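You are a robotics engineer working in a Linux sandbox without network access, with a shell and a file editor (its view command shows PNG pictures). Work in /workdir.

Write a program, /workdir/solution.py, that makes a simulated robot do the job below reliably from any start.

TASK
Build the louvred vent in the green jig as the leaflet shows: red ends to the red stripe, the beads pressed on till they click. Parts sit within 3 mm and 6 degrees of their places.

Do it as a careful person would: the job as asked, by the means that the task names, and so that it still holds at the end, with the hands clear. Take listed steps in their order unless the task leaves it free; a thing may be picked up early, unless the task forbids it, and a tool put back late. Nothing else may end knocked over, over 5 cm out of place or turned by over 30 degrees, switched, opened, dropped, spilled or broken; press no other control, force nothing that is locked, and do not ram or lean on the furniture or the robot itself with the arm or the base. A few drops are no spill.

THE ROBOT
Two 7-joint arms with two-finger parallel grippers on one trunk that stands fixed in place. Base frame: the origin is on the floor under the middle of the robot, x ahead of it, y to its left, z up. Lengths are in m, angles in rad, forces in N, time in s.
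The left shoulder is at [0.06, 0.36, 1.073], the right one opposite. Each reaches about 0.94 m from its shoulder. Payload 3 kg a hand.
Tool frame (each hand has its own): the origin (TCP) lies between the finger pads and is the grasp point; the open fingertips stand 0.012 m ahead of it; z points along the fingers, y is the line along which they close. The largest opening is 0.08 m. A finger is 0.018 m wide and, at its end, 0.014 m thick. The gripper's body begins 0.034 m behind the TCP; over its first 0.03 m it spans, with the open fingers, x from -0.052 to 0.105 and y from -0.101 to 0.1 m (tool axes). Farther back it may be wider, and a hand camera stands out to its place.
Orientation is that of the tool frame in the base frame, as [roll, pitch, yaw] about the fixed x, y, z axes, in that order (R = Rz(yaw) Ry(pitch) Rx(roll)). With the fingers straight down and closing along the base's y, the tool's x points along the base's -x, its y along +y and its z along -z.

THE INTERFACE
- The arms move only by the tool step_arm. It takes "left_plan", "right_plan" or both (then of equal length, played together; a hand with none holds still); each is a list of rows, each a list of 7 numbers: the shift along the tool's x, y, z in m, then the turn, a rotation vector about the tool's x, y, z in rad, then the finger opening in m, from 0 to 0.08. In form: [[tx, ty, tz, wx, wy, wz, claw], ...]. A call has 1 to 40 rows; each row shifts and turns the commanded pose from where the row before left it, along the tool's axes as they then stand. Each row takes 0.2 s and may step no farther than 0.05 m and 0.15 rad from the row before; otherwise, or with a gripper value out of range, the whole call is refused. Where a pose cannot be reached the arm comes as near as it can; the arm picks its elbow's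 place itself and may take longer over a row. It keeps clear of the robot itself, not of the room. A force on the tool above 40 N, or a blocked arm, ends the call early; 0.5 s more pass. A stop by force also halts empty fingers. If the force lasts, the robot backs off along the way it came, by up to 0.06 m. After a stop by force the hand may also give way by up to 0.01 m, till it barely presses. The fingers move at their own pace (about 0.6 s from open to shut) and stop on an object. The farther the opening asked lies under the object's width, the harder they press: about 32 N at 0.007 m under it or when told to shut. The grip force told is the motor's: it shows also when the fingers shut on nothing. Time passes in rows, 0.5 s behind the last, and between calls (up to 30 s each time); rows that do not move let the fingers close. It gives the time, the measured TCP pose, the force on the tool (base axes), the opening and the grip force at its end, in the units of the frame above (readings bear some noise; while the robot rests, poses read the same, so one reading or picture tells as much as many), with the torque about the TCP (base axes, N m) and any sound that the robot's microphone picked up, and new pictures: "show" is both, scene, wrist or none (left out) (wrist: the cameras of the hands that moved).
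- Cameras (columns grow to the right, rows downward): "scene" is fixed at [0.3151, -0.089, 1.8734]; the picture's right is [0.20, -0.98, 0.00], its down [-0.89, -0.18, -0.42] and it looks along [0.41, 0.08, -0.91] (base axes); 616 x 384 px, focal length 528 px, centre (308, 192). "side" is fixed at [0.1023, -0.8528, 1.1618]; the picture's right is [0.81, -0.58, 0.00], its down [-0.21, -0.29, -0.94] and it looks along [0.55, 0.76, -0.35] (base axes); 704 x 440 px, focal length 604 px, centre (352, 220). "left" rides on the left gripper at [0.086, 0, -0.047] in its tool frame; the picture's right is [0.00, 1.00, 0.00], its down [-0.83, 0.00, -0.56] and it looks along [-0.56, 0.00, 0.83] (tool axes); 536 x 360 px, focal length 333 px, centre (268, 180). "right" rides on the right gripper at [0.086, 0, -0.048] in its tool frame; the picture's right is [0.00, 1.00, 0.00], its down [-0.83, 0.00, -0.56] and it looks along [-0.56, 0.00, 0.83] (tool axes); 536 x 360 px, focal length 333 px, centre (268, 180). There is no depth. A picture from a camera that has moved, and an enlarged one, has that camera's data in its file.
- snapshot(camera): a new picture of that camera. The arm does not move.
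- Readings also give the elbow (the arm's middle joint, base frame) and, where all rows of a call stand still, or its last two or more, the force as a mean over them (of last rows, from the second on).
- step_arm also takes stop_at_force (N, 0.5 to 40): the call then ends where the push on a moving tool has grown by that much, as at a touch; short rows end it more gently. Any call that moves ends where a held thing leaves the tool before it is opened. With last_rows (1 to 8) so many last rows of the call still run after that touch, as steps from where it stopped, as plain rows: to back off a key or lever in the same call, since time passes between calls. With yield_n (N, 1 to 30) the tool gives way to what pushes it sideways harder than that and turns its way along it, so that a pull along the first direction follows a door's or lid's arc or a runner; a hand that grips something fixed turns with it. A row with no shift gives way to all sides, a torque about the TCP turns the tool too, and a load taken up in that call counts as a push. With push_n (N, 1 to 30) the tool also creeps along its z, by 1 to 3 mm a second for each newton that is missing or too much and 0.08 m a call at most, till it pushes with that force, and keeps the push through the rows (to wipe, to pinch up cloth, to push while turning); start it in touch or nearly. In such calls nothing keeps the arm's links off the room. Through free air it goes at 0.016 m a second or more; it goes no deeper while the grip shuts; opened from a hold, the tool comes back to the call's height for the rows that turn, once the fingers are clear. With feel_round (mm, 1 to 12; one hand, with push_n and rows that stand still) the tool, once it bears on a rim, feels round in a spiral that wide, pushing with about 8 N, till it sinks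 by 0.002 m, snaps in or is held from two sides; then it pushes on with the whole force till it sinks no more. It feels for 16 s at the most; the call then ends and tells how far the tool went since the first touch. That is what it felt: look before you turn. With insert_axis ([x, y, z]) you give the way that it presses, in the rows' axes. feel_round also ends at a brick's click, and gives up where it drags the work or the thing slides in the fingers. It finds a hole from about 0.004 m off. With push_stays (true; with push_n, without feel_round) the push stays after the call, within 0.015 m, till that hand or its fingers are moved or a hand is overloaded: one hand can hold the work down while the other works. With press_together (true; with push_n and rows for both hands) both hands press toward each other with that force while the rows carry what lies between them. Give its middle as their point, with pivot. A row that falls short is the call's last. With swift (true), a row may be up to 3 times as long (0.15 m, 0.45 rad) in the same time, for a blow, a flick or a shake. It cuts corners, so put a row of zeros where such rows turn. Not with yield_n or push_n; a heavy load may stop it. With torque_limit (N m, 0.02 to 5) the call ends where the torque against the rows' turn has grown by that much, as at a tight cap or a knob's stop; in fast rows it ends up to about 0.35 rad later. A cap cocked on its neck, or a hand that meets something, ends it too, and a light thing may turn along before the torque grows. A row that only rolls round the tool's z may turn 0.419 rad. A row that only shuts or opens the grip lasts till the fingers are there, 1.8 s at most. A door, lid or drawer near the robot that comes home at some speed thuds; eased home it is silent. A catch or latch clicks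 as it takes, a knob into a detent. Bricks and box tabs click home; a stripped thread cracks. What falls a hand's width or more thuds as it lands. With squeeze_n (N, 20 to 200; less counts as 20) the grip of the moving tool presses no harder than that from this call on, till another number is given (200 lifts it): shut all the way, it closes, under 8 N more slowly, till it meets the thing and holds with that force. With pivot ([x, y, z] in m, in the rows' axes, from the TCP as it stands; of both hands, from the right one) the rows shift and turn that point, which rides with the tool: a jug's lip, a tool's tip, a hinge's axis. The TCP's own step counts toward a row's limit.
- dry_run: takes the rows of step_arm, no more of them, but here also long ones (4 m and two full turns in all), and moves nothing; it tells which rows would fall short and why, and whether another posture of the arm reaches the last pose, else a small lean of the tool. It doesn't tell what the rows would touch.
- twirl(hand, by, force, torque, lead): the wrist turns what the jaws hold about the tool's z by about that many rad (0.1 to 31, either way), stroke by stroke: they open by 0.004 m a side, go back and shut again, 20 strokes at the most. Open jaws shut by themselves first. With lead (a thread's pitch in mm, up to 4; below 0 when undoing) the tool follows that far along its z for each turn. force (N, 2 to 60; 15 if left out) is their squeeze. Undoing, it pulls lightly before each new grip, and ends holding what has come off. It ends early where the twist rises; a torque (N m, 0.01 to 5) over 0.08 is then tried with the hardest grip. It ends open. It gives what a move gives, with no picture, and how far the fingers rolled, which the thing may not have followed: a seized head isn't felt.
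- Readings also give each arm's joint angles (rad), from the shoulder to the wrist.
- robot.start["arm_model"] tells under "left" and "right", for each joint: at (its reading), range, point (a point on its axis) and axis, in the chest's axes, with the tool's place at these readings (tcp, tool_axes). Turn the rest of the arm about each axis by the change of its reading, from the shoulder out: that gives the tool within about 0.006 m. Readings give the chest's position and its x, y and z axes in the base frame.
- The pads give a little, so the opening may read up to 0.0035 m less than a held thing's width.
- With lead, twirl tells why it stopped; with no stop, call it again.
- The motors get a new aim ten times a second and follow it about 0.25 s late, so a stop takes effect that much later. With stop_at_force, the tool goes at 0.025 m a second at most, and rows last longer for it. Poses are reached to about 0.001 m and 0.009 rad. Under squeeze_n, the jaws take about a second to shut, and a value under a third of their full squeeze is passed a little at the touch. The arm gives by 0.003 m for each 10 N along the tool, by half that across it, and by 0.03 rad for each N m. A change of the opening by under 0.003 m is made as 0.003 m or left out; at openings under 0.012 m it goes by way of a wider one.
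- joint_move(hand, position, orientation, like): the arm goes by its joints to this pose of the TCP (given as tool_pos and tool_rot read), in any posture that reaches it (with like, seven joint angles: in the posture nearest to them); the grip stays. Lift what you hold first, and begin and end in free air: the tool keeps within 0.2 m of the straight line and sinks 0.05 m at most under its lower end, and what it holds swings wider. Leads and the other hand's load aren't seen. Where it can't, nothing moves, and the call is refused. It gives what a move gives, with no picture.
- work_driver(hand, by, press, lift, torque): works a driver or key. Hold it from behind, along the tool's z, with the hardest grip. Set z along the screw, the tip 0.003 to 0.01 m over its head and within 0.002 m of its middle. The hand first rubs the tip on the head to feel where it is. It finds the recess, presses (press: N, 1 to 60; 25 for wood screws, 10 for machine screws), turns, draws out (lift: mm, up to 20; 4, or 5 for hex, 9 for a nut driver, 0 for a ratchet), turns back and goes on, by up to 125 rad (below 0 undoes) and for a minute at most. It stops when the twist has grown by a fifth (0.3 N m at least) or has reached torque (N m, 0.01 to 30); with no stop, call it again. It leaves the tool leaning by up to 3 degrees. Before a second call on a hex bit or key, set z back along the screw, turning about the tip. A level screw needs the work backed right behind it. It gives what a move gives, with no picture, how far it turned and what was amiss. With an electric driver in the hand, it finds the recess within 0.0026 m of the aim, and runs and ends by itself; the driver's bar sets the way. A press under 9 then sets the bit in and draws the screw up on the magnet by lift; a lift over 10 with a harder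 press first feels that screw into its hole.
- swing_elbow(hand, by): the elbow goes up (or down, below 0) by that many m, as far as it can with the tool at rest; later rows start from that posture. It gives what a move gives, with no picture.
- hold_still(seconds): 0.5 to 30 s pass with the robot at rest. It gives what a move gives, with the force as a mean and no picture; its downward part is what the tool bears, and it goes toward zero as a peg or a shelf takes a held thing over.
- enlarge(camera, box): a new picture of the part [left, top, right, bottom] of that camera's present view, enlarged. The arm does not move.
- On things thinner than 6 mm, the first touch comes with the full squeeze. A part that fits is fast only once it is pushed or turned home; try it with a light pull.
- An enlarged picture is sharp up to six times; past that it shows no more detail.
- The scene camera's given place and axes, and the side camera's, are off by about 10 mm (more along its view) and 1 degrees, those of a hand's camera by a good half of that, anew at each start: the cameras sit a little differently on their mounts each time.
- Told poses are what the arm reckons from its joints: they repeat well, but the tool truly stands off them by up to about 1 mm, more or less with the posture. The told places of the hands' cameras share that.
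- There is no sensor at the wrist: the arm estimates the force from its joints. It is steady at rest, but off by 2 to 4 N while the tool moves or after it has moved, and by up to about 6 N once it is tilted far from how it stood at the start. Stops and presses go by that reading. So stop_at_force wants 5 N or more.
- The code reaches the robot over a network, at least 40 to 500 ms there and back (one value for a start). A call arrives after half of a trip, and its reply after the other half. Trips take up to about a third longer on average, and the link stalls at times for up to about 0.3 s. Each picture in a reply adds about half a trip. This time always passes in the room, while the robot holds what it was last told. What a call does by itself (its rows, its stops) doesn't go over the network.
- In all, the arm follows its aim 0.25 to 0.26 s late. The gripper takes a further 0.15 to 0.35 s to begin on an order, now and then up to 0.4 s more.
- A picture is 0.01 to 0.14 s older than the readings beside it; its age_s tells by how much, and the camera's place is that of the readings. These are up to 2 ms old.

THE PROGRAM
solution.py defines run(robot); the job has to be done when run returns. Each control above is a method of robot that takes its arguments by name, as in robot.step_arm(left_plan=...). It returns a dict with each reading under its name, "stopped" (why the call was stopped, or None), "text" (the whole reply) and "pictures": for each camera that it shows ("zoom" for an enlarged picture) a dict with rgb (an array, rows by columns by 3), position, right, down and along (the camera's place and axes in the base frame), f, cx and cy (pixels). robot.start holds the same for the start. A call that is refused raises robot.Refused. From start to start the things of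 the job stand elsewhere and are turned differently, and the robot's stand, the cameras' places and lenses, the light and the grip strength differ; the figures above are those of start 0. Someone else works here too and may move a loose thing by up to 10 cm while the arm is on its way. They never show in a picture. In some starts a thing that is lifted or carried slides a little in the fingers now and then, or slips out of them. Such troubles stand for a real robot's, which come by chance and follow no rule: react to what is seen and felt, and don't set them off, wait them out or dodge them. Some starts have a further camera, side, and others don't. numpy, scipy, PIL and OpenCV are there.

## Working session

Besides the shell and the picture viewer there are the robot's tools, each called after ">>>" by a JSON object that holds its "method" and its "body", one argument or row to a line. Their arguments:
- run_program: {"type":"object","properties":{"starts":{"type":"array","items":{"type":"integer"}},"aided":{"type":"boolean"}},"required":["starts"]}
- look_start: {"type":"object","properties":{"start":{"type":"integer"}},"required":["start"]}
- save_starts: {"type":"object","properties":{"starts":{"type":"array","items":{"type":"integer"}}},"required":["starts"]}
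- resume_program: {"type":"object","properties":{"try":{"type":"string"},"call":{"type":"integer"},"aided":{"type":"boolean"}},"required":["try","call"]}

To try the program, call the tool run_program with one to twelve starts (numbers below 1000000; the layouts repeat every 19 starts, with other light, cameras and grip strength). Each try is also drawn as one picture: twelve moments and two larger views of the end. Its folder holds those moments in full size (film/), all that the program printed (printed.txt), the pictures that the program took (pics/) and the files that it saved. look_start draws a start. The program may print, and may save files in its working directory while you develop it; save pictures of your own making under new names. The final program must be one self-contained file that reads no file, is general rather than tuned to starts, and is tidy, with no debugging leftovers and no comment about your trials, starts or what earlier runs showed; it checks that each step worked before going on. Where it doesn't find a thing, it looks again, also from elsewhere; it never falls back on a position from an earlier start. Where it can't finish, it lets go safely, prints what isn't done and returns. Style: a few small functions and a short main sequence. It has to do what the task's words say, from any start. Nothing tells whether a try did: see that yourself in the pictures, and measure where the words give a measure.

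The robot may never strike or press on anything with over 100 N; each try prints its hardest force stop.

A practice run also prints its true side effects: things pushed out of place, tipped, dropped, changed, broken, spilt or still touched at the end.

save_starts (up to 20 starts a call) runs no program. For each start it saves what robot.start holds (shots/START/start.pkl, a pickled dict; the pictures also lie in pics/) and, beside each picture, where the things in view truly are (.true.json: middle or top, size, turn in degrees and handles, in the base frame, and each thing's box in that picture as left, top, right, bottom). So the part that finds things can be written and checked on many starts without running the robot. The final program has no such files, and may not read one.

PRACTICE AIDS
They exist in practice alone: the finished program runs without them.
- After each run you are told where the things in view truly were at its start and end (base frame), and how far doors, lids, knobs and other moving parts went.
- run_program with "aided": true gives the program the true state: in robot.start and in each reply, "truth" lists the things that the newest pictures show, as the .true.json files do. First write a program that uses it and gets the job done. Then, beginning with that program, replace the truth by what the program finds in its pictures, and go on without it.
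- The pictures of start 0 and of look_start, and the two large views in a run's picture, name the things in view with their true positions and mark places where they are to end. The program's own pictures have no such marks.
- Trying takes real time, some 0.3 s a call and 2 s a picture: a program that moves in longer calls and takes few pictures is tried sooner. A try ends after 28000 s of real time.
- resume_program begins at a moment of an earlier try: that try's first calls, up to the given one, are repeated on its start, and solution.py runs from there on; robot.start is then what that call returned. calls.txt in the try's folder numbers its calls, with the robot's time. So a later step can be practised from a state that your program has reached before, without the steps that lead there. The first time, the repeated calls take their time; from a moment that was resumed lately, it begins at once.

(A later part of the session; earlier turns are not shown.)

```bash
cd /workdir; cat src/d_finding.py src/e_planning.py
```

```text
# ---------------------------------------------------------------- finding things

def learn_hue(view, jig):
    """Takes the table's hue from round the jig."""
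    points = cut_up(rectangle(-0.2, 0.2, -0.15, 0.15, -0.008), 0.005)[:, 0]
    pixels = view.project(apply(jig.pose, points))
    view.camera.table_hue = np.median(view.sample(view.hue, pixels[view.inside(pixels)]), axis=0)


def redness(thing, views):
    """How red the end at the thing's -x is."""
    top = turn("x", 90 * upper_face(thing)[0])[:3, 2] * thing.shape.half
    points, seen = apply(thing.pose, top + np.outer(np.linspace(0.004, 0.012, 9) - thing.shape.half[0], (1, 0, 0))), [0]
    for view in views:
        pixels = view.project(points)
        seen.append((view.inside(pixels) * view.sample(view.colour("red"), pixels)).mean())
    return max(seen)


def find_jig(cell):
    """Spots the jig from above, or else from the hands."""
    for hand in cell.hands:
        hand.park()
    pose = spot_jig(cell.picture("scene", cell.overhead, []))
    for ahead, hand in itertools.product((0.5, 0.62), cell.hands):
        if pose is None:
            hand.travel(shift(ahead, 0.1 * hand.side, cell.table + 0.38) @ DOWN)
            pose = spot_jig(hand.look())
            hand.park()
    if pose is None:
        raise Trouble("the jig is not in sight")
    cell.jig, cell.table = Thing(JIG, pose @ shift(z=-0.008)), pose[2, 3] - 0.016


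def calibrate(cell, hand):
    """Looks at the jig from all round, to learn its pose and how the camera sits on the hand."""
    jig, views = cell.jig, []
    for yaw, lean, distance in ((0, 15, 0.4), (25, 0, 0.33), (-10, -15, 0.3), (-70, 25, 0.33), (-130, 10, 0.33),
                                (-90, -10, 0.3)):
        view, seen = hand.look_from(jig.pose[:3, 3], distance, yaw, lean), Thing(JIG, jig.pose)
        if not views:
            spotted = spot_jig(view)
            seen.pose = jig.pose if spotted is None else spotted @ shift(z=-0.008)
            learn_hue(view, seen)
        locate(seen, [view], slack(seen, UP, 0.005, 0.7, (0.004, 0.4)) * (2 if len(views) < 2 else 1))
        if support(seen, [view], kind="marks") < 0.6:
            continue
        if views:
            seen.pose = seen.pose @ turn("z", 180 * (seen.pose[:3, 0] @ jig.pose[:3, 0] < 0))
        else:
            seen = max((Thing(JIG, seen.pose @ flip) for flip in FLIPS[:2]), key=lambda thing: redness(thing, [view]))
            jig.pose = shift(*seen.pose[:3, 3]) @ turn("z", heading(seen.pose))
        view.offset = between(view.pose, jig.pose @ inv(seen.pose) @ view.pose)
        views.append(view)
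        fit(views, {jig: slack(jig, UP, 0.03, 3, (0.03, 1e-4))}, mount=[0.006] * 3 + [0.01] * 3, reaches=(3, 2, 2))
    if len(views) < 4:
        raise Trouble(f"the {hand.name} camera does not see the jig well")
    near, tips = hand.look(), Thing(FINGERTIPS, hand.pose)
    near.blockers = []
    for reaches in ((9, 6, 4, 3, 2), (3, 2)):
        fit([near], {tips: [FIXED] * 3 + [0.004] * 3}, wobble=FIXED, mount=[0.004] * 3 + [FIXED] * 3, reaches=reaches)
        fit(views, {jig: slack(jig, UP, 0.03, 3, (0.03, 1e-4))}, mount=[FIXED] * 3 + [0.01] * 3, reaches=(3, 2, 2))
    cell.table = jig.pose[2, 3] - FOOT
    hand.park()


def survey(cell, again):
    """Pictures of the whole table; each time `again` grows they are taken from elsewhere."""
    views = []
    for hand in cell.hands:
        for ahead, aside, yaw, lean in ((0.1, 0.1, -15, 15), (0.13, 0.36, 0, 8), (-0.03, 0.38, 0, 25)):
            target = cell.jig.pose[:3, 3] + (ahead, (aside + 0.05 * again) * hand.side, 0)
            views.append(hand.look_from(target, 0.46, yaw - 30 * again, lean))
        hand.park()
    return views


def sightings(cell, shape, views, height):
    """Level poses at this height where the shape's colour runs all along it and no farther."""
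    step = 0.004
    grid = np.moveaxis(np.mgrid[-0.3:0.4:step, -0.75:0.75:step, 0:1], 0, 3)[:, :, 0] + cell.jig.pose[:3, 3]
    grid[..., 2] = cell.table + height
    seen, match = np.zeros((2, *grid.shape[:2]), np.float32)
    for view in views:
        evidence = view.sample(view.evidence(shape.colour), view.project(grid))
        seen, match = seen + evidence[..., 0], match + evidence[..., 0] * evidence[..., 1]
    match, poses, size = match / np.maximum(seen, 1), [], int(shape.half[0] / step) - 1

    def mean_along(yaw, steps):
        line = np.zeros((2 * size + 15, 2 * size + 15), np.float32)
        line[tuple(np.rint(size + 7 + np.outer(turn("z", yaw)[:2, 0], steps)).astype(int))] = 1
        return cv2.filter2D(match, -1, line / line.sum())

    for yaw in np.arange(0, 180, 2.5):
        beyond = np.maximum(*(mean_along(yaw, end * (size + np.arange(4, 8))) for end in (-1, 1)))
        middles = grid[(mean_along(yaw, np.arange(-size, size + 1)) > 0.85) & (beyond < 0.75)]
        poses.append(nudge(np.c_[middles, 0 * middles]) @ turn("z", yaw))
    return np.concatenate(poses)


def lying(cell, shape, views, roll):
    """The likeliest things of this shape that rest on the table at this roll, one after the other."""
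    height = shape.half[1 if roll else 2]
    poses = sightings(cell, shape, views, 2 * height - 0.003) @ shift(z=0.003 - height) @ turn("x", roll)
    scores, tried = likeness(shape, poses, views), list(cell.parts)
    for _ in range(missing(cell, shape) + 4):
        while tried:
            thing = tried.pop()
            scores[(np.abs(apply(inv(thing.pose), poses[:, :3, 3])) < thing.shape.half + 0.008).all(axis=1)] = 0
        if scores.max(initial=0) < 0.4:
            return
        thing = Thing(shape, poses[scores.argmax()])
        scores[scores.argmax()] = 0
        locate(thing, views, slack(thing, UP, 0.005, 1.5, (0.003, 0.15)), cell.things(), np.array([3, 1, 1, 1, 1, 1]))
        tried.append(thing)
        yield thing


def traced(view, lines, thickness):
    return cv2.polylines(np.zeros(view.size[::-1], np.uint8), list(np.rint(lines).astype(np.int32)), False, 1, thickness)


def strange_lines(view, shape, things):
    """The ends of long straight edges along the shape's colour that the known things do not explain."""
    plain, colour = np.moveaxis(view.evidence(shape.colour)[..., :2], 2, 0)
    known = [apply(thing.pose, thing.shape.pieces[seen_edges(view, thing, boxes_of(things), 2)[0]]) for thing in things]
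    telling = (plain * cv2.dilate(colour, np.ones((5, 5))) > 0.5) > traced(view, view.project(np.vstack(known)), 2)
    found = [cv2.createLineSegmentDetector().detect(np.uint8(image))[0] for image in (view.tones[..., 0], 255 * colour)]
    ends = np.vstack([np.zeros((0, 1, 4)), *(lines for lines in found if lines is not None)]).reshape(-1, 2, 2)
    ends = ends[norm(ends[:, 1] - ends[:, 0], axis=1) > 30]
    return ends[view.sample(telling, np.linspace(ends[:, 0], ends[:, 1], 20, axis=1)).mean(axis=1) > 0.5]


def strange_edges(cell, shape, views):
    """The ends in space of those lines that the pictures agree on best, about where parts were lost."""
    lines, edges = {view: strange_lines(view, shape, cell.things()) for view in views}, []
    for one, other in itertools.permutations(views, 2):
        rays, planes = one.rays(lines[one]), np.cross(*np.moveaxis(other.rays(lines[other]), 1, 0))
        planes /= norm(planes, axis=1, keepdims=True)
        slants = rays @ planes.T
        line, plane = np.nonzero((np.abs(slants) > 0.2).all(axis=1))
        depths = planes[plane, None] @ (other.pose - one.pose)[:3, 3] / slants[line, :, plane]
        edges.append(one.pose[:3, 3] + depths[..., None] * rays[line])
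    edges = np.vstack(edges)
    length = norm(edges[:, 1] - edges[:, 0], axis=1)
    edges = edges[(np.abs(edges[..., 2] - cell.table - 0.06) < 0.065).all(axis=1) & (length < 2.1 * shape.half[0])]
    points = np.linspace(edges[:, 0], edges[:, 1], 8, axis=1)
    votes = sum(view.sample(traced(view, lines[view], 2), view.project(points)).mean(axis=1) for view in views) - 1.5
    away = np.min([norm(edges.mean(axis=1) - part.pose[:3, 3], axis=1) for part in cell.lost], axis=0)
    scores, best = votes * norm(edges[:, 1] - edges[:, 0], axis=1) / (1 + (away / 0.2) ** 4), []
    while len(best) < 50 and scores.max(initial=0) > 0:
        best.append(edges[scores.argmax()])
        for ends in (best[-1], best[-1][::-1]):
            scores[norm(edges - ends, axis=2).max(axis=1) < 0.006] = 0
    return best


def tumbled(cell, shape, views):
    """The likeliest things of this shape at any slant. Each guess hangs on a long edge."""
    rolls = np.array([turn("x", roll) @ shift(*shape.half * (1, side, -1))
                      for roll in range(-90, 91, 10) for side in (-1, 1)])
    poses, things = [], []
    for edge in strange_edges(cell, shape, views):
        for a, b in (edge, edge[::-1]):
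            along, across = unit(b - a), unit(np.cross(UP, b - a))
            poses.append(frame(along, across, np.cross(along, across), a) @ rolls)
    poses = np.reshape(poses, (-1, 4, 4))
    scores = likeness(shape, poses, views) - (gaps(poses, shape.boxes, obstacles(cell)) < -0.012)
    while len(things) < 30 and scores.max(initial=0) > 0.4:
        things.append(Thing(shape, poses[scores.argmax()]))
        relative = inv(things[-1].pose) @ poses
        scores[(norm(relative[:, :3, 3], axis=1) < 0.008) & (np.abs(relative[:, 2, 2]) > 0.97)] = 0
        for reaches in ((6, 5, 4, 3), (4, 3, 2, 2)):
            fit(views, {things[-1]: [0.005] * 3 + [0.1] * 3}, others=cell.things(), wobble=FIXED, reaches=reaches)
    return sorted(things, key=lambda thing: -merit(thing, views, cell.things()))


def merit(thing, views, others):
    """From 0 to 1: the pictures show the thing's edges, its ends among them, and none of them sees through it."""
    body = np.array(list(itertools.product(np.linspace(-0.9, 0.9, 12), [0], (-0.5, 0, 0.5)))) * thing.shape.half
    points, filled = apply(thing.pose, body), 1
    for view in views:
        plain, colour = view.sample(view.evidence(thing.shape.colour)[..., :2], view.project(points)).T
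        plain = plain * ~hidden(view.pose[:3, 3], points, boxes_of(others))
        filled = min(filled, (plain @ (colour > 0.3) + 6) / (plain.sum() + 6))
    LOG['merit'] = likeness(thing.shape, thing.pose[None], views)[0], support(thing, views, others), support(thing, views, others, "across"), filled #DEV
    return (likeness(thing.shape, thing.pose[None], views)[0] + support(thing, views, others)) / 2 * np.sqrt(filled)


def identify(stile, views, others):
    """Tells which stile this is, and which way round, by its red end and its grooves."""
    known = [other.shape for other in others]
    guesses = [Thing(shape, stile.pose @ flip) for shape in STILES if shape not in known for flip in FLIPS]
    return max((guess for guess in guesses if guess.pose[2, 2] > -0.5),
               key=lambda guess: redness(guess, views) + support(guess, views, others, "marks"))


def has_room(cell, thing):
    """Whether a thing could be there. It may reach into the jig's pocket or a stile's grooves."""
    hollow = [other for other in cell.things() if other.shape in (JIG, *STILES)]
    solid = [other for other in cell.things() if other not in hollow]
    return (gap(thing.boxes(), boxes_of(hollow)) > -0.012 and corners(thing.boxes())[:, 2].min() > cell.table - 0.006
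            and all(gap(thing.boxes(), other.boxes()) > -0.004 for other in solid))


def leans(cell, thing):
    return gap(thing.boxes(), boxes_of(cell.things()) + cell.rack) < 0.005


def lay_level(cell, thing, views):
    """Sets a part that rests on the table, or in the rack, exactly there. Tells whether it does."""
    face, up = upper_face(thing)
    racked = thing.shape is SLAT and face % 2 == 0 and (not cell.rack or gap(thing.boxes(), cell.rack) < 0)
    level = cell.table + thing.shape.half[2 - face % 2] + RACK * racked
    if up[2] < (0.997 if leans(cell, thing) else 0.9) or abs(thing.pose[2, 3] - level) > 0.005:
        return False
    thing.pose = shift(*thing.pose[:2, 3], level) @ turn("z", heading(thing.pose)) @ turn("x", -90 * face)
    fit(views, {thing: slack(thing, UP, 0.002, 0.5, (FIXED, 0.1))}, others=cell.things(), wobble=FIXED, reaches=(3, 2))
    return True


def detect(cell, shape, views, roll):
    """Adds the missing parts of this shape that the pictures show: at this roll on the table, or, with none, anyhow."""
    for thing in tumbled(cell, shape, views) if roll is None else lying(cell, shape, views, roll):
        others = cell.things()
        DEBUG and merit(thing, views, others) > 0.5 and print('   ', shape.name, roll, fmt(thing.pose), '%.2f' % merit(thing, views, others), np.round(LOG['merit'], 2), 'gap %.1f' % (1000 * gap(thing.boxes(), boxes_of(others)))) #DEV
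        if merit(thing, views, others) < 0.69 or not has_room(cell, thing):
            continue
        if lay_level(cell, thing, views) or roll is None and leans(cell, thing):
            thing.pose = thing.pose @ turn("x", 180 * (thing.pose[2, 2] < 0))
            cell.parts.append(identify(thing, views, others) if shape in STILES else thing)
        if not missing(cell, shape):
            return


def missing(cell, shape):
    """How many parts of this shape's size are not known."""
    return sum((step.half == shape.half).all() for step, _ in STEPS) - sum(
        (part.shape.half == shape.half).all() for part in cell.parts)


def look_closely(cell, place):
    """Pictures of a place from all round."""
    hand = cell.left if place[1] > 0 else cell.right
    views = [hand.look_from([*place[:2], cell.table + 0.03], 0.33, yaw, lean)
             for yaw, lean in ((20, 0), (-30, 28), (-80, 0), (-135, 12))]
    hand.park()
    return views


def take_stock(cell):
    """Finds all parts that are not built in. While one is missing it looks from other places."""
    for again in range(3):
        views = survey(cell, again)
        for part in [part for part in cell.parts if not part.built_in]:
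            if min(refine(part, views, slack(part, UP, 0.002, 0.5, (FIXED, 0.1)), cell.things(part))) < 0.55:
                cell.lose(part)
        for part in cell.lost[-2:]:
            views += look_closely(cell, part.pose[:3, 3])
        for view in views if cell.lost else ():
            settle_view(view, cell.things(), [], UNSURE)
        dstock(cell, views) #DEV
        for roll, shape in itertools.product((None, 0, 90) if cell.lost else (0, 90), (NEAR_STILE, BEAD, RAIL, SLAT)):
            if missing(cell, shape):
                detect(cell, shape, views, roll)
        dfound(cell, views) #DEV
        if len(cell.parts) == len(STEPS):
            cell.lost = []
            break
    slats = np.array([slat.pose for slat in cell.loose(SLAT)])
    if len(slats) == len(GROOVES) and not cell.rack:
        rack = shift(*np.median(slats[:, :2, 3], axis=0), cell.table + RUNNER[2]) @ turn("z", heading(slats[0]))
        cell.rack = [(rack @ shift(x), RUNNER) for x in RUNNERS]
        cell.area = Delaunay(corners(boxes_of(cell.things()))[:, :2])


# ---------------------------------------------------------------- choosing grips
# A grip is the tool's pose in the part's frame. Each choice has a price; the cheapest chain of grips is taken.

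ROOM = 0.0015           # kept between a hand and whatever it should not touch
RELEASE = 0.008         # how much wider than a part the fingers open to let it go
HAND_OVER = 3.0         # the price of passing a part to the other hand
SKEWS = sorted(itertools.product(range(-40, 41, 10), range(-30, 31, 15)), key=lambda pair: np.hypot(*pair))


def width(shape, grip):
    return 2 * shape.half[np.abs(grip[:3, 1]).argmax()]


@functools.lru_cache
def grips_on(shape, face=0):
    """Grips over one of the long faces, and their prices: best is square, deep, central, with a landmark in view."""
    grips, prices, height = [], [], shape.half[2 - face % 2]
    steps, thin = int(min(0.9 * shape.half[0], 0.1) / 0.0125), height < 0.005
    depths = {min(depth, 2 * height - 0.002) for depth in (0.02, 0.015, 0.01)} | ({0.008, 0.012} if thin else set())
    for along, roll, yaw, depth in itertools.product(range(-steps, steps + 1), range(-40, 41, 10), (0, 180), depths):
        lead = np.abs(turn("y", roll)[2, :3]) @ (0.009, 0, 0.012)
        place = turn("x", 90 * face) @ shift(0.0125 * along, 0, height - depth + lead)
        grips.append(place @ turn("y", roll) @ turn("z", yaw) @ DOWN)
        lens = turn("x", -90 * face) @ grips[-1] @ LENS
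        side = np.sign(grips[-1][0, 0])
        x, _, z = apply(inv(lens), np.outer((-1, 1), height * UP) + (side * shape.landmark, 0, 0)).T
        blind = max(np.abs(x / z)) > 0.46 or side * lens[0, 3] < shape.landmark + 0.008
        cramped, shallow = max(0, height + 0.032 - lens[2, 3]), max(depths) - depth
        prices.append(norm([along / 4, roll / (4 if thin else 35), shallow / 0.0045, cramped / 0.006, 3 * blind]) ** 2)
    clear = gaps(np.array(grips), hand_shape(WIDE)[-len(BODY):], shape.boxes) > 2 * ROOM
    return np.array(grips)[clear], np.array(prices)[clear]


def obstacles(cell, but=None):
    return boxes_of(cell.things(but)) + cell.rack + [(shift(z=cell.table - 0.5), np.array([2, 2, 0.5]))]


def upper_face(part):
    """Which of its long faces a part turns upward, and the way that this face looks."""
    ways = [(part.pose @ turn("x", 90 * face))[:3, 2] for face in range(4)]
    return max(enumerate(ways), key=lambda pair: pair[1][2])


def taking(cell, hand, part, poses, up, narrowest):
    """The price of coming down round a part to each of the poses, and the opening for it."""
    prices, openings, boxes = hand.strain(poses), np.zeros(len(poses)), obstacles(cell, part)
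    for margin in (0.028, 0.02, 0.012, 0.008):
        index = np.flatnonzero((prices < np.inf) & (openings == 0))
        boxes_there = hand_shape(min(narrowest + margin, WIDE))
        for height, others in ((0, boxes), (0.02, boxes), (0, part.boxes()), (0.01, part.boxes())):
            index = index[gaps(shift(*height * up) @ poses[index], boxes_there, others) > ROOM]
        openings[index] = min(narrowest + margin, WIDE)
        prices[index] += 0.008 / margin
    return np.where(openings > 0, prices, np.inf), openings


def seatings(shape):
    """The ways a part may lie as it goes in, each with how far short of its place the hand may let go of it.

    A slat can be started a little steeper than its grooves, which lifts the hand over the end rail.
    """
    if shape is not SLAT:
        return [(flip, [0]) for flip in shape.flips]
    steeper = shift(z=-0.016) @ turn("x", -5) @ shift(z=0.016)
    return [(tilt @ flip, np.arange(least, 0.039, 0.002))
            for tilt, least in ((shift(), 0), (steeper, 0.028)) for flip in shape.flips]


def placing(cell, hand, part, grips, goal):
    """For each grip: the price of bringing the part to the goal, its seating, and how far short the hand stops."""
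    boxes, fingers, ways = obstacles(cell, part), hand_shape(2 * part.shape.half[1] + RELEASE), []
    for seating, backs in seatings(part.shape):
        short, blocked = np.zeros(len(grips)), np.flatnonzero(grips[:, 2, 2] < -0.65)
        for back in backs:
            short[blocked], poses = back, goal @ shift(z=back) @ seating @ grips[blocked]
            able = hand.strain(poses) < np.inf
            able[able] = gaps(poses[able], fingers, boxes) > ROOM
            blocked = blocked[~able]
        prices = np.maximum(hand.strain(goal @ nudge(np.outer(short, np.eye(6)[2])) @ seating @ grips),
                            hand.strain(goal @ shift(z=part.shape.entry + 0.008) @ seating @ grips)) + 150 * short
        prices[blocked] = prices[grips[:, 2, 2] >= -0.65] = np.inf
        ways.append((prices, np.tile(seating, (len(grips), 1, 1)), short))
    best = np.argmin([prices for prices, _, _ in ways], axis=0), np.arange(len(grips))
    return [np.array(column)[best] for column in zip(*ways)]


def side_by_side(grips, others):
    """Which grips leave room for which of the other hand's, with both cameras pointing outward."""
    def inmost(poses):
        return (np.sign(poses[:, 0, :1]) * apply(poses, corners(hand_shape(WIDE)))[..., 0]).min(axis=1)

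    return (np.outer(grips[:, 0, 0], others[:, 0, 0]) < 0) & (np.add.outer(inmost(grips), inmost(others)) > 0.008)


def route(cell, part, goal, hand, grips, prices, distrust=0):
    """The cheapest way to the goal from one of this hand's grips: its price, and the grips of the hands in turn.

    `distrust` is the price of not changing hands. A part that is held from below is first taken from the side.
    """
    chains, best = [[grip] for grip in grips], (np.inf, [])
    while chains and len(chains[0]) <= 4 and prices.min() < best[0]:
        totals = prices + placing(cell, hand, part, grips, goal)[0] + distrust * (len(chains[0]) == 1)
        if totals.min() < best[0]:
            best = totals.min(), chains[totals.argmin()]
        hand, (taken, extra) = cell.other(hand), grips_on(part.shape, int(grips[0, 2, 2] > 0.5))
        table = np.where(side_by_side(grips, taken), prices[:, None], np.inf)
        able = table.min(axis=0) < np.inf
        grips, prices = taken[able], (table.min(axis=0) + extra + HAND_OVER)[able]
        chains = [chains[index] + [grip] for index, grip in zip(table.argmin(axis=0)[able], grips)]
    return best


def askew(shape, face, grips, lean, twist):
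    """Tool poses from which the closing fingers swivel a part by `twist` and tip it by `lean` into these grips.

    The upper finger lies behind the part's top edge and pulls it over onto the lower one.
    """
    roll = turn("x", 90 * face)
    edge = roll @ shift(*np.abs(roll[:3, :3] @ shape.half) * (0, np.sign(lean), 1))
    poses = edge @ turn("x", lean) @ shift(y=-0.012 * np.tan(np.radians(lean))) @ inv(edge) @ grips
    swivel = roll @ nudge(np.outer(poses[:, 0, 3], np.eye(6)[0]))
    return swivel @ turn("z", twist) @ inv(swivel) @ poses


Pick = collections.namedtuple("Pick", "skew price hand part grip pose up opening")


def plan_pick(cell, part, goal=None):
    """How to take a part to its goal, or just up. One that is hard to reach is taken askew."""
    shape, options = part.shape, []
    for (lean, twist), face in itertools.product(SKEWS, range(4)):
        skew, ups = np.hypot(lean, twist), [(part.pose @ turn("x", 90 * face + tilt))[:3, 2] for tilt in (0, lean)]
        if options and skew > options[0].skew + (20 if shape is RAIL else 5):
            break
        if ups[0][2] < 0.25 or abs(np.tan(np.radians(lean))) > shape.half[2 - face % 2] / shape.half[1 + face % 2]:
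            continue
        (grips, prices), up = grips_on(shape, face), max(ups, key=lambda way: way[2])
        poses = askew(shape, face, grips, lean, twist)
        for hand in cell.hands:
            extra, openings = taking(cell, hand, part, part.pose @ poses, up, width(shape, grips[0]) + 0.0004 * skew)
            totals, able = prices + extra, extra < np.inf
            price, chain = totals.min(), [grips[totals.argmin()]]
            if goal is not None:
                price, chain = route(cell, part, goal, hand, grips[able], totals[able])
            if price < np.inf:
                index = norm(grips - chain[0], axis=(1, 2)).argmin()
                price += 2 * (skew > 0) + 0.1 * skew
                options.append(Pick(skew, price, hand, part, grips[index], poses[index], up, openings[index]))
    return min(options, key=lambda option: option.price, default=None)


def plan_push(cell, part, spot, way=(0, 0, 0)):
    """The hand and tool pose whose shut fingertips best push on a spot, against its z, and carry it along the way."""
    poses = np.array([shift(*spot[:3, 3]) @ turn("z", yaw) @ turn("y", lean) @ DOWN @ shift(z=-0.012)
                      for yaw, lean in itertools.product(range(0, 360, 15), range(-40, 41, 10))])
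    stages = [shift(*np.multiply(way, share)) @ poses for share in (0, 0.5, 1)]
    clear = np.min([gaps(stage, hand_shape(0), obstacles(cell, part)) for stage in stages], axis=0) > -ROOM
    slant = np.where(clear, 12 * (1 + poses[:, :3, 2] @ spot[:3, 2]), np.inf)
    prices = [np.maximum(hand.strain(stages[0]), hand.strain(stages[-1])) + slant for hand in cell.hands]
    if np.min(prices) == np.inf:
        raise Trouble(f"no hand can push on the {part.shape.name}")
    side, index = np.unravel_index(np.argmin(prices), np.shape(prices))
    return cell.hands[side], poses[index]


def plan_drag(cell, part):
    """A short clear way along which a fingertip can slide a part to where it can be taken: way, hand and tool pose."""
    start, boxes, roll = part.pose, obstacles(cell, part), turn("x", 90 * upper_face(part)[0])
    spot, least = start @ roll @ shift(z=np.abs(roll[:3, 2]) @ part.shape.half), min(gap(part.boxes(), boxes), 0)
    for length, yaw in itertools.product((0.05, 0.08, 0.11, 0.025), range(0, 360, 45)):
        way = length * turn("z", heading(start) + yaw)[:3, 0]
        poses = np.array([shift(*share * way) @ start for share in np.linspace(0, 1.2, 7)])
        if gaps(poses, part.shape.boxes, boxes).min() > least - 0.003 and cell.covers(poses[-1:, :3, 3]):
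            part.pose = shift(*way) @ start
            pick, part.pose = plan_pick(cell, part), start
            with contextlib.suppress(Trouble):
                if pick:
                    return 1.2 * way, *plan_push(cell, part, spot, 1.2 * way)
    return None
```

```bash
cd /workdir; cat src/f_building.py src/g_main.py
```

```text
# ---------------------------------------------------------------- building

def goal_of(cell, shape, place):
    """Where a part belongs, given how the stiles have come to lie."""
    stiles = {part.shape: part.pose for part in cell.built()}
    if shape is BEAD:
        side = np.sign(place[1, 3])
        stile = stiles[FAR_STILE if side > 0 else NEAR_STILE]
        return shift(*stile[:3, 3]) @ turn("z", heading(stile)) @ shift(0, -side * STILE_Y, -LEVEL) @ place
    if shape in (RAIL, SLAT):
        ends = np.array([apply(stiles[stile], place[None, :3, 3] * (1, 0, 0))[0] for stile in STILES])
        across = unit((ends[1] - ends[0]) * (1, 1, 0))
        return frame(np.cross(across, UP), across, UP, ends.mean(axis=0)) @ shift(-place[0, 3], 0, -LEVEL) @ place
    return cell.jig.pose @ shift(y=0.0005 * np.sign(place[1, 3])) @ place


def take_hold(hand, part, grip, lift=(0, 0, 0)):
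    """Shuts the fingers on a part. A small lift frees it to come square between them."""
    hand.set_fingers(0)
    hand.move(shift(*lift) @ hand.aim, pace=0.005)
    if not hand.holds(part, grip):
        raise Trouble(f"the {hand.name} hand missed the {part.shape.name}")
    hand.load, hand.grip, hand.grip_known, hand.error = part, grip, True, shift()


def astray(cell, part):
    """Whether a part has fallen over or lies on top of something."""
    return part.pose[2, 2] < 0.995 or part.pose[2, 3] > cell.table + part.shape.half[2] + RACK + 0.002


def drag(cell, part, way, hand, pose):
    """Sets shut fingertips on a part and draws it along."""
    cell.other(hand).park()
    hand.travel(shift(z=0.03) @ pose, opening=0)
    hand.feel(shift(z=-0.006) @ pose)
    pressed = shift(z=-0.003) @ hand.aim
    dlog('  drag', way, f6(between(pose, hand.pose)), hand.reading('contact_force')) #DEV
    hand.feel(pressed, shift(*way) @ pressed, force=20)
    dlog('  dragged', f6(between(pose, hand.pose)), hand.reading('contact_force')) #DEV
    hand.move(shift(z=0.04) @ hand.aim, pace=0.01)
    cell.lose(part)


def choose_pick(cell, shape, goal):
    """The squarest pick among the outermost loose parts of this shape; those astray come first, from the top down."""
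    loose = sorted(cell.loose(shape), key=lambda part: -part.pose[1, 3])
    fallen = [[part] for part in sorted(loose, key=lambda part: -part.pose[2, 3]) if astray(cell, part)]
    upright = [part for part in loose if not astray(cell, part)]
    for group in filter(None, (*fallen, upright[:2], upright[2:])):
        picks = [pick for pick in (plan_pick(cell, part, goal) or plan_pick(cell, part) for part in group) if pick]
        if picks:
            return min(picks, key=lambda pick: pick.skew)
        if plan := plan_drag(cell, group[0]):
            drag(cell, group[0], *plan)
            raise Trouble(f"the {shape.name} had to be slid free")
    raise Trouble(f"no {shape.name} is in sight and in reach")


def pick_up(cell, shape, goal):
    """Takes a loose part of this shape. Returns the hand that has it."""
    pick = choose_pick(cell, shape, goal)
    hand, part, expected, up = pick.hand, pick.part, pick.part.pose, pick.up
    doubt = 0.003 * astray(cell, part)
    dlog('pick', hand.name, shape.name, gs(pick.grip), 'skew %.0f open %.0f' % (pick.skew, pick.opening * 1000)) #DEV
    cell.other(hand).park()
    hand.travel(shift(*0.07 * up) @ part.pose @ pick.pose, opening=pick.opening)
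    view = hand.look()
    score = locate(part, [view], slack(part, upper_face(part)[1], 0.002, 1, (0.0004, 0.1)), cell.things(part))
    dlog('  seen %.2f' % score, f6(between(expected, part.pose))); dpic('pick', view, [part], cell) #DEV
    if score < 0.5 or norm(between(expected, part.pose)[:3]) > 0.02:
        cell.lose(part)
        raise Trouble(f"the {shape.name} is no longer where it was")
    above = shift(*0.035 * up) @ part.pose @ pick.pose
    if (hand.feel(above, force=TOUCH + 2) > 0.004 or not hand.reach(above)
            or hand.feel(shift(*-(0.035 + doubt) * up) @ above, force=TOUCH + 2) > 0.004 + doubt):
        raise Trouble(f"something is in the way of the {shape.name}")
    take_hold(hand, part, pick.grip, 0.012 * up)
    hand.grip_known = not (pick.skew or doubt)
    hand.move(shift(*0.06 * up) @ hand.aim, pace=0.015)
    return hand


def sight(cell, hand, wobble):
    """A picture from a loaded hand. What is built tells how far the hand is off; the grip takes that up."""
    part, view = hand.load, hand.look()
    told = view.told
    view.told = before = told @ hand.error
    settle_view(view, [cell.jig, *cell.built()], [part], wobble)
    hand.error, part.pose = inv(told) @ view.told, view.told @ inv(before) @ part.pose
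    hand.grip = inv(part.pose) @ hand.pose
    return view


def measure(cell, hand, examined=False):
    """Finds out just how the held part sits in the fingers. Returns which of its pieces the picture shows.

    Unless the part has just been examined, a line across it has to be among them.
    """
    part, view = hand.load, sight(cell, hand, UNSURE)
    carried = part.pose #DEV
    spread = slack(part, hand.pose[:3, 1], 0.001, 0.5, (0.0005, 0.2)) * (2, 1, 1, 1, 1, 1)
    score = min(refine(part, [view], spread, cell.things(part)))
    shown = matches(part, view, cell.things(part), 0.5) > 0.5
    hand.grip_known = score > 0.55 and (examined or shown[part.shape.kinds["across"]].any())
    dlog('  measure %.2f %.2f' % LOG['refine'], 'err', f6(between(shift(), hand.error)), 'in hand', f6(between(carried, part.pose))); dpic('measure', view, cell.things(), cell) #DEV
    if hand.grip_known:
        hand.grip = inv(part.pose) @ hand.pose
    return shown


def examine(cell, holder):
    """Shows the held part to the other hand's camera, which finds it however far it has slid.

    A part that is held flat, by its narrow edges, can also have rolled; it takes two pictures to tell.
    """
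    part, viewer, flat = holder.load, cell.other(holder), width(holder.load.shape, holder.grip) > 0.04
    place = shift(0.68, cell.jig.pose[1, 3] / 2, cell.table + 0.16) @ turn("x", 0 if flat else -35 * holder.side)
    poses = np.array([place @ flip @ inv(face_of(holder.grip)) @ holder.grip for flip in FLIPS[:2]])
    holder.travel(holder.drawn_in(min(poses, key=lambda pose: abs(holder.wrist(pose)[1])), 0.7))
    sight(cell, holder, UNSURE)
    views, spread = [], slack(part, holder.pose[:3, 1], 0.003, 2, (0.0005, 2.5 if flat else 0.2))
    carried = part.pose #DEV
    for yaw in (90, 65, 115):
        views.append(viewer.look_from(part.pose[:3, 3], 0.34 if flat else 0.3, -yaw, -10))
        settle_view(views[-1], [cell.jig, *cell.built()], [part], UNSURE)
        score = locate(part, views, spread, cell.things(part), np.array([10, 4, 4, 4, 4, 4]))
        dlog('  examine %.2f %.2f' % (score, LOG['refine'][1]), 'in hand', f6(between(carried, part.pose))); dpic('examine', views[-1], cell.things(), cell) #DEV
        if len(views) > flat and min(score, support(part, views, cell.things(part), "across", 0.5, doubt=0.5)) > 0.55:
            break
    else:
        raise Trouble(f"the {part.shape.name} is not to be made out in the {holder.name} hand")
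    holder.grip, holder.grip_known = inv(part.pose) @ holder.pose, True
    viewer.park()


def has_slid(cell, hand, shown):
    """Whether the held part's edges have left the places in the picture that showed them before."""
    view = sight(cell, hand, STEADY)
    now = matches(hand.load, view, cell.things(hand.load), within=2.2)
    telling = shown & np.isfinite(now)
    across = telling & hand.load.shape.kinds["across"]
    dlog('  sight', 'err', f6(between(shift(), hand.error)), 'kept %.0f/%d, %.0f/%d' % (now[telling].sum(), telling.sum(), now[across].sum(), across.sum())); dpic('sight', view, cell.things(), cell) #DEV
    return now[telling].sum() < 0.6 * telling.sum() or now[across].sum() < 0.45 * across.sum()


def face_of(grip):
    """The turn from a part's frame to one whose z is the face that the grip comes from."""
    return max((turn("x", 90 * face) for face in range(4)), key=lambda roll: -roll[:3, 2] @ grip[:3, 2])


def let_go(hand):
    """Opens the fingers a little and backs away."""
    part, hand.load = hand.load, None
    hand.set_fingers(width(part.shape, hand.grip) + RELEASE)
    hand.move(shift(*0.04 * (part.pose @ face_of(hand.grip))[:3, 2]) @ hand.aim, pace=0.01)


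def put_down(cell, hand):
    """Lays the held part on a free spot of the work area, where the hand can take it again either way round."""
    part, roll = hand.load, face_of(hand.grip)
    hand.feel(shift(*0.05 * (part.pose @ roll)[:3, 2]) @ hand.aim, force=15)
    spots = itertools.product(*map(np.arange, cell.area.min_bound, cell.area.max_bound, (0.03, 0.03)))
    poses = np.array([shift(*spot, cell.table + np.abs(roll[:3, 2]) @ part.shape.half) for spot in spots])
    poses = np.concatenate([poses @ turn("z", yaw) @ inv(roll) for yaw in range(0, 360, 15)])
    inside = cell.covers(apply(poses, corners(part.shape.boxes)))
    prices = hand.strain(poses @ hand.grip) + np.minimum(hand.strain(poses @ hand.grip @ FLIPS[1]), 5)
    poses, prices = poses[inside & (prices < np.inf)], prices[inside & (prices < np.inf)]
    room = gaps(poses, part.shape.boxes + hand_boxes(hand.grip, WIDE), boxes_of(cell.things(part)) + cell.rack)
    pose = poses[(prices - 1000 * np.minimum(room, 0.01) - 100 * np.minimum(room, 0.03)).argmin()]
    dlog('  put down', fmt(pose)) #DEV
    hand.travel(shift(z=0.08) @ pose @ hand.grip)
    hand.feel(shift(z=-0.003) @ pose @ hand.grip)
    let_go(hand)
    part.pose = pose


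def hand_over(cell, giver, grip, examined):
    """Passes the part to the other hand, which takes it with this grip. Returns the hand that then has it."""
    taker, part = cell.other(giver), giver.load
    grips = {giver: giver.grip, taker: grip}
    up = -unit(giver.grip[:3, 2] + grip[:3, 2])
    ahead = unit(np.cross(grips[cell.left][:3, 0] - grips[cell.right][:3, 0], up))
    middle = frame(ahead, np.cross(up, ahead), up, (giver.grip[:3, 3] + grip[:3, 3]) / 2)
    meeting = shift(0.62, 0, cell.table + 0.17) @ inv(middle)
    giver.travel(meeting @ giver.grip)
    if not examined:
        measure(cell, giver)
    if not giver.grip_known:
        return giver
    outward, aside = face_of(grip)[:3, 2], np.array([0.06 * np.sign(grip[0, 0]), 0, 0])
    taker.travel(part.pose @ shift(*0.05 * outward + aside) @ grip, opening=width(part.shape, grip) + 0.03)
    taker.move(part.pose @ shift(*0.03 * outward) @ grip)
    if taker.feel(part.pose @ grip) > 0.003:
        raise Trouble("the hands do not meet")
    take_hold(taker, part, grip)
    giver.load = None
    giver.set_fingers(width(part.shape, giver.grip) + 0.02)
    giver.move(giver.aim @ shift(z=-0.04), giver.aim @ shift(0.06, 0, -0.08), pace=0.015)
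    giver.park()
    return taker


def corner_first(shape, towards):
    """Poses that lead a part into a snug place: its lowest corner goes in, runs against the walls, the rest follows.

    `towards` tells which corner, by its signs along the part's x and y.
    """
    signs = np.sign(towards[:2]) * shape.snug
    corner = shift(*signs * shape.half[:2], -shape.half[2])
    pitch, roll = np.degrees(0.002 / shape.half[:2]) * signs * (1, -1)
    steps = ((-1, -2, 4, 1, 1), (-1, -2, -2, 1, 1), (1.3, -2, -2, 1, 1), (1.3, -2, -2, 0, 1), (1, 1.2, -2, 0, 1),
             (1, 1.2, -2, 0, 0), (0, 0, -4, 0, 0), (0, 0, -10.5, 0, 0))
    return [shift(*0.001 * signs * (x, y), shape.entry + 0.001 * z)
            @ corner @ turn("y", pitch * a) @ turn("x", roll * b) @ inv(corner) for x, y, z, a, b in steps]


def proud(part, goal):
    """How far the higher end of a part stands above its place."""
    return apply(inv(goal) @ part.pose, np.outer((-1, 1), part.shape.half * (1, 0, 0)))[:, 2].max()


def insert(cell, hand, goal, examined):
    """Lines the held part up and slides it in as far as the hand may go. Backs out and fails if an end catches."""
    part, shape = hand.load, hand.load.shape
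    _, seating, short = (column[0] for column in placing(cell, hand, part, hand.grip[None], goal))

    def tool(pose):
        return goal @ pose @ seating @ hand.grip

    aside = (-0.055, 0, 0) if shape is BEAD else -0.025 * tool(shift())[:3, 0] @ goal[:3, 0] * goal[:3, 0]
    hand.travel(shift(*aside) @ tool(shift(z=shape.entry + 0.05)))
    edges = measure(cell, hand, examined)
    if not hand.grip_known:
        return False
    hand.move(tool(shift(z=shape.entry + 0.035)), tool(shift(z=shape.entry + 0.012)))
    if has_slid(cell, hand, edges):
        return False
    way, up = [tool(pose) for pose in corner_first(shape, apply(inv(goal), hand.shoulder[None])[0])], goal[:3, 2]
    if hand.feel(way[0]) > 0.003 or not hand.reach(way[0]):
        return False
    dlog('  lined up', f6(between(way[0] @ inv(hand.grip), part.pose))) #DEV
    hand.feel(*way[1:], force=18 if shape in STILES else 10)
    dlog('  started', f6(between(goal @ seating, part.pose)), hand.reading('contact_force')) #DEV
    going = not has_slid(cell, hand, edges) and proud(part, goal) < max(shape.entry - 0.0075, 0.005)
    if going and shape in (RAIL, SLAT):
        rest = hand.feel(shift(*(short - shape.entry + 0.009) * up) @ way[-1], force=10)
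        going = proud(part, goal) < shape.entry - 0.012 and not (rest > 0.008 and has_slid(cell, hand, edges))
    if not going:
        hand.move(shift(*0.025 * up) @ way[-1], pace=0.008)
        return False
    dlog('  in', f6(between(goal @ seating, part.pose)), 'short %.1f' % (short * 1000), hand.reading('contact_force')) #DEV
    let_go(hand)
    return True


def push(cell, part, goal, force):
    """Pushes on the part's top with shut fingertips. Returns the hand that did."""
    hand, pose = plan_push(cell, part, goal @ shift(z=part.shape.half[2]))
    up, height = goal[:3, 2], max(proud(part, goal), 0)
    cell.other(hand).park()
    hand.travel(shift(*(height + 0.018) * up) @ pose, opening=0)
    hand.feel(shift(*-0.0008 * force * up) @ pose, force=force, pace=0.002)
    dlog('  pushed', hand.name, 'from %.1f' % (height * 1000), 'to %.1f' % ((hand.pose - pose)[:3, 3] @ up * 1000), hand.reading('contact_force')) #DEV
    if part.shape is SLAT:
        part.pose = goal @ shift(z=max(0, (hand.pose - pose)[:3, 3] @ up))
    hand.move(shift(*(height + 0.02) * up) @ pose, pace=0.02)
    return hand


def started(part, goal):
    """Whether a part is in line with its place and has entered it."""
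    error = min((between(goal @ flip, part.pose) for flip in part.shape.flips), key=norm)
    return (abs(error[0]) < 0.01 and abs(error[1]) < 0.003 + 0.05 * error[2] and norm(error[3:]) < 0.12
            and proud(part, goal) < part.shape.entry - 0.003)


def inspect(cell, hand, part, goal):
    """Looks at a part in the jig from two sides, to learn how it and the stiles lie. Tells whether it was seen."""
    views, known, spread = [], [cell.jig, *cell.built()], np.r_[[0.002] * 3, [0.02] * 3]
    if part.shape in (RAIL, SLAT):
        spread[[0, 3]] = 0.0002, 0.005
    cell.other(hand).park()
    for yaw in (-20, -70):
        views.append(hand.look_from(part.pose[:3, 3], 0.3, yaw, 12))
        settle_view(views[-1], known, [part], UNSURE)
    if part.shape is not BEAD and any(support(stile, views, cell.things()) < 0.3 for stile in cell.built()[:2]):
        raise Trouble("a stile has been knocked out of its place")
    guesses = [Thing(part.shape, pose) for pose in (part.pose, goal)]
    scores = [locate(guess, views, spread, cell.things(part), 3) for guess in guesses]
    if max(scores) > 0.6:
        part.pose = guesses[np.argmax(scores)].pose
        stiles = {stile: slack(stile, UP, 0.0006, 0.15, (0.0002, 0.1)) for stile in cell.built()[:2]}
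        fit(views, {**stiles, part: spread}, known, reaches=(3, 2, 2))
    dlog('  inspect %.2f %.2f' % tuple(scores), f6(min((between(goal @ flip, part.pose) for flip in part.shape.flips), key=norm))); dpic('inspect', views[1], cell.things(), cell) #DEV
    return max(scores) > 0.6


def seat(cell, hand, part, goal):
    """Sees a part that has entered its place right down into it. Tells whether it is there."""
    for again in range(3):
        if started(part, goal) and (again or proud(part, goal) > 0.008):
            hand = push(cell, part, goal, 8 + 4 * again)
        if not (inspect(cell, hand, part, goal) and started(part, goal)):
            break
        if proud(part, goal) < (0.004 if part.shape is BEAD else 0.0025):
            return True
    return False


def click_on(cell, bead, goal):
    """Presses a bead down, harder each time, till it has been heard to click. One that does not is upside down."""
    clicks = sum(part.shape is BEAD for part in cell.built())
    for force in (22, 34):
        if cell.clicks <= clicks:
            push(cell, bead, goal, force)
    if cell.clicks <= clicks:
        bead.pose = bead.pose @ turn("x", 180)
        raise Trouble("the bead does not click")


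def fetch(cell, shape, goal):
    """Brings a part to its place and lets go of it there. Returns the hand and the part."""
    hand = pick_up(cell, shape, goal)
    part, failures = hand.load, 0
    for _ in range(10):
        doubtful = not hand.grip_known
        if doubtful:
            examine(cell, hand)
        _, chain = route(cell, part, goal, hand, hand.grip[None], np.zeros(1), HAND_OVER * failures)
        dlog('  chain', [gs(grip) for grip in chain]) if len(chain) != 1 else 0 #DEV
        if not chain:
            break
        if len(chain) > 1:
            hand, failures = hand_over(cell, hand, chain[1], doubtful), 0
        elif insert(cell, hand, goal, doubtful):
            return hand, part
        else:
            hand.grip_known, failures = False, failures + 1
    raise Trouble(f"the {shape.name} does not go in")


def build_in(cell, shape, place):
    """One step of the leaflet. A part that is already about its place is not fetched anew."""
    goal = goal_of(cell, shape, place)
    part = next((part for part in cell.loose(shape) + cell.lost
                 if part.shape is shape and part.pose[2, 2] > 0 and norm(between(goal, part.pose)[:3]) < 0.06), None)
    if not (part and seat(cell, cell.right if goal[1, 3] < 0 else cell.left, part, goal)):
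        hand, part = fetch(cell, shape, goal)
        if not seat(cell, hand, part, goal):
            raise Trouble(f"the {shape.name} is not in its place")
    if shape is BEAD:
        click_on(cell, part, goal)
    if shape is SLAT:
        part.pose = goal
    part.built_in = True
    cell.parts = [each for each in cell.parts if each is not part] + [part]


def clear_hands(cell):
    """Lays down what is held and takes both hands out of the way."""
    cell.call("hold_still", seconds=1)
    for hand in sorted(cell.hands, key=lambda hand: hand.load is not None):
        hand.aim = hand.pose
        if hand.load:
            put_down(cell, hand)
        else:
            hand.set_fingers(min(hand.reading("finger_gap") + RELEASE, WIDE))
        hand.park(backing=0.04)


def persist(cell, step, *arguments):
    """Does a step. After a mishap it frees the hands, looks the table over again and begins the step anew."""
    for again in range(8):
        try:
            if again:
                clear_hands(cell)
                take_stock(cell)
            return step(cell, *arguments)
        except (Trouble, cell.robot.Refused) as trouble:
            print(f"Trouble: {trouble}.")
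            dlog('TROUBLE', trouble) #DEV
    raise Trouble("the same step went wrong again and again")


def run(robot):
    cell = Cell(robot)
    try:
        find_jig(cell)
        for hand in cell.hands:
            calibrate(cell, hand)
        take_stock(cell)
        for shape, place in STEPS:
            persist(cell, build_in, shape, place)
        print("The vent is built.")
    except (Trouble, robot.Refused) as trouble:
        undone = ", ".join(shape.name for shape, _ in STEPS[len(cell.built()):])
        print(f"Stopped: {trouble}. Not built in: {undone}.")
    for _ in range(3):
        with contextlib.suppress(Trouble, robot.Refused):
            return clear_hands(cell)
    print("The hands are not clear of the work.")
```

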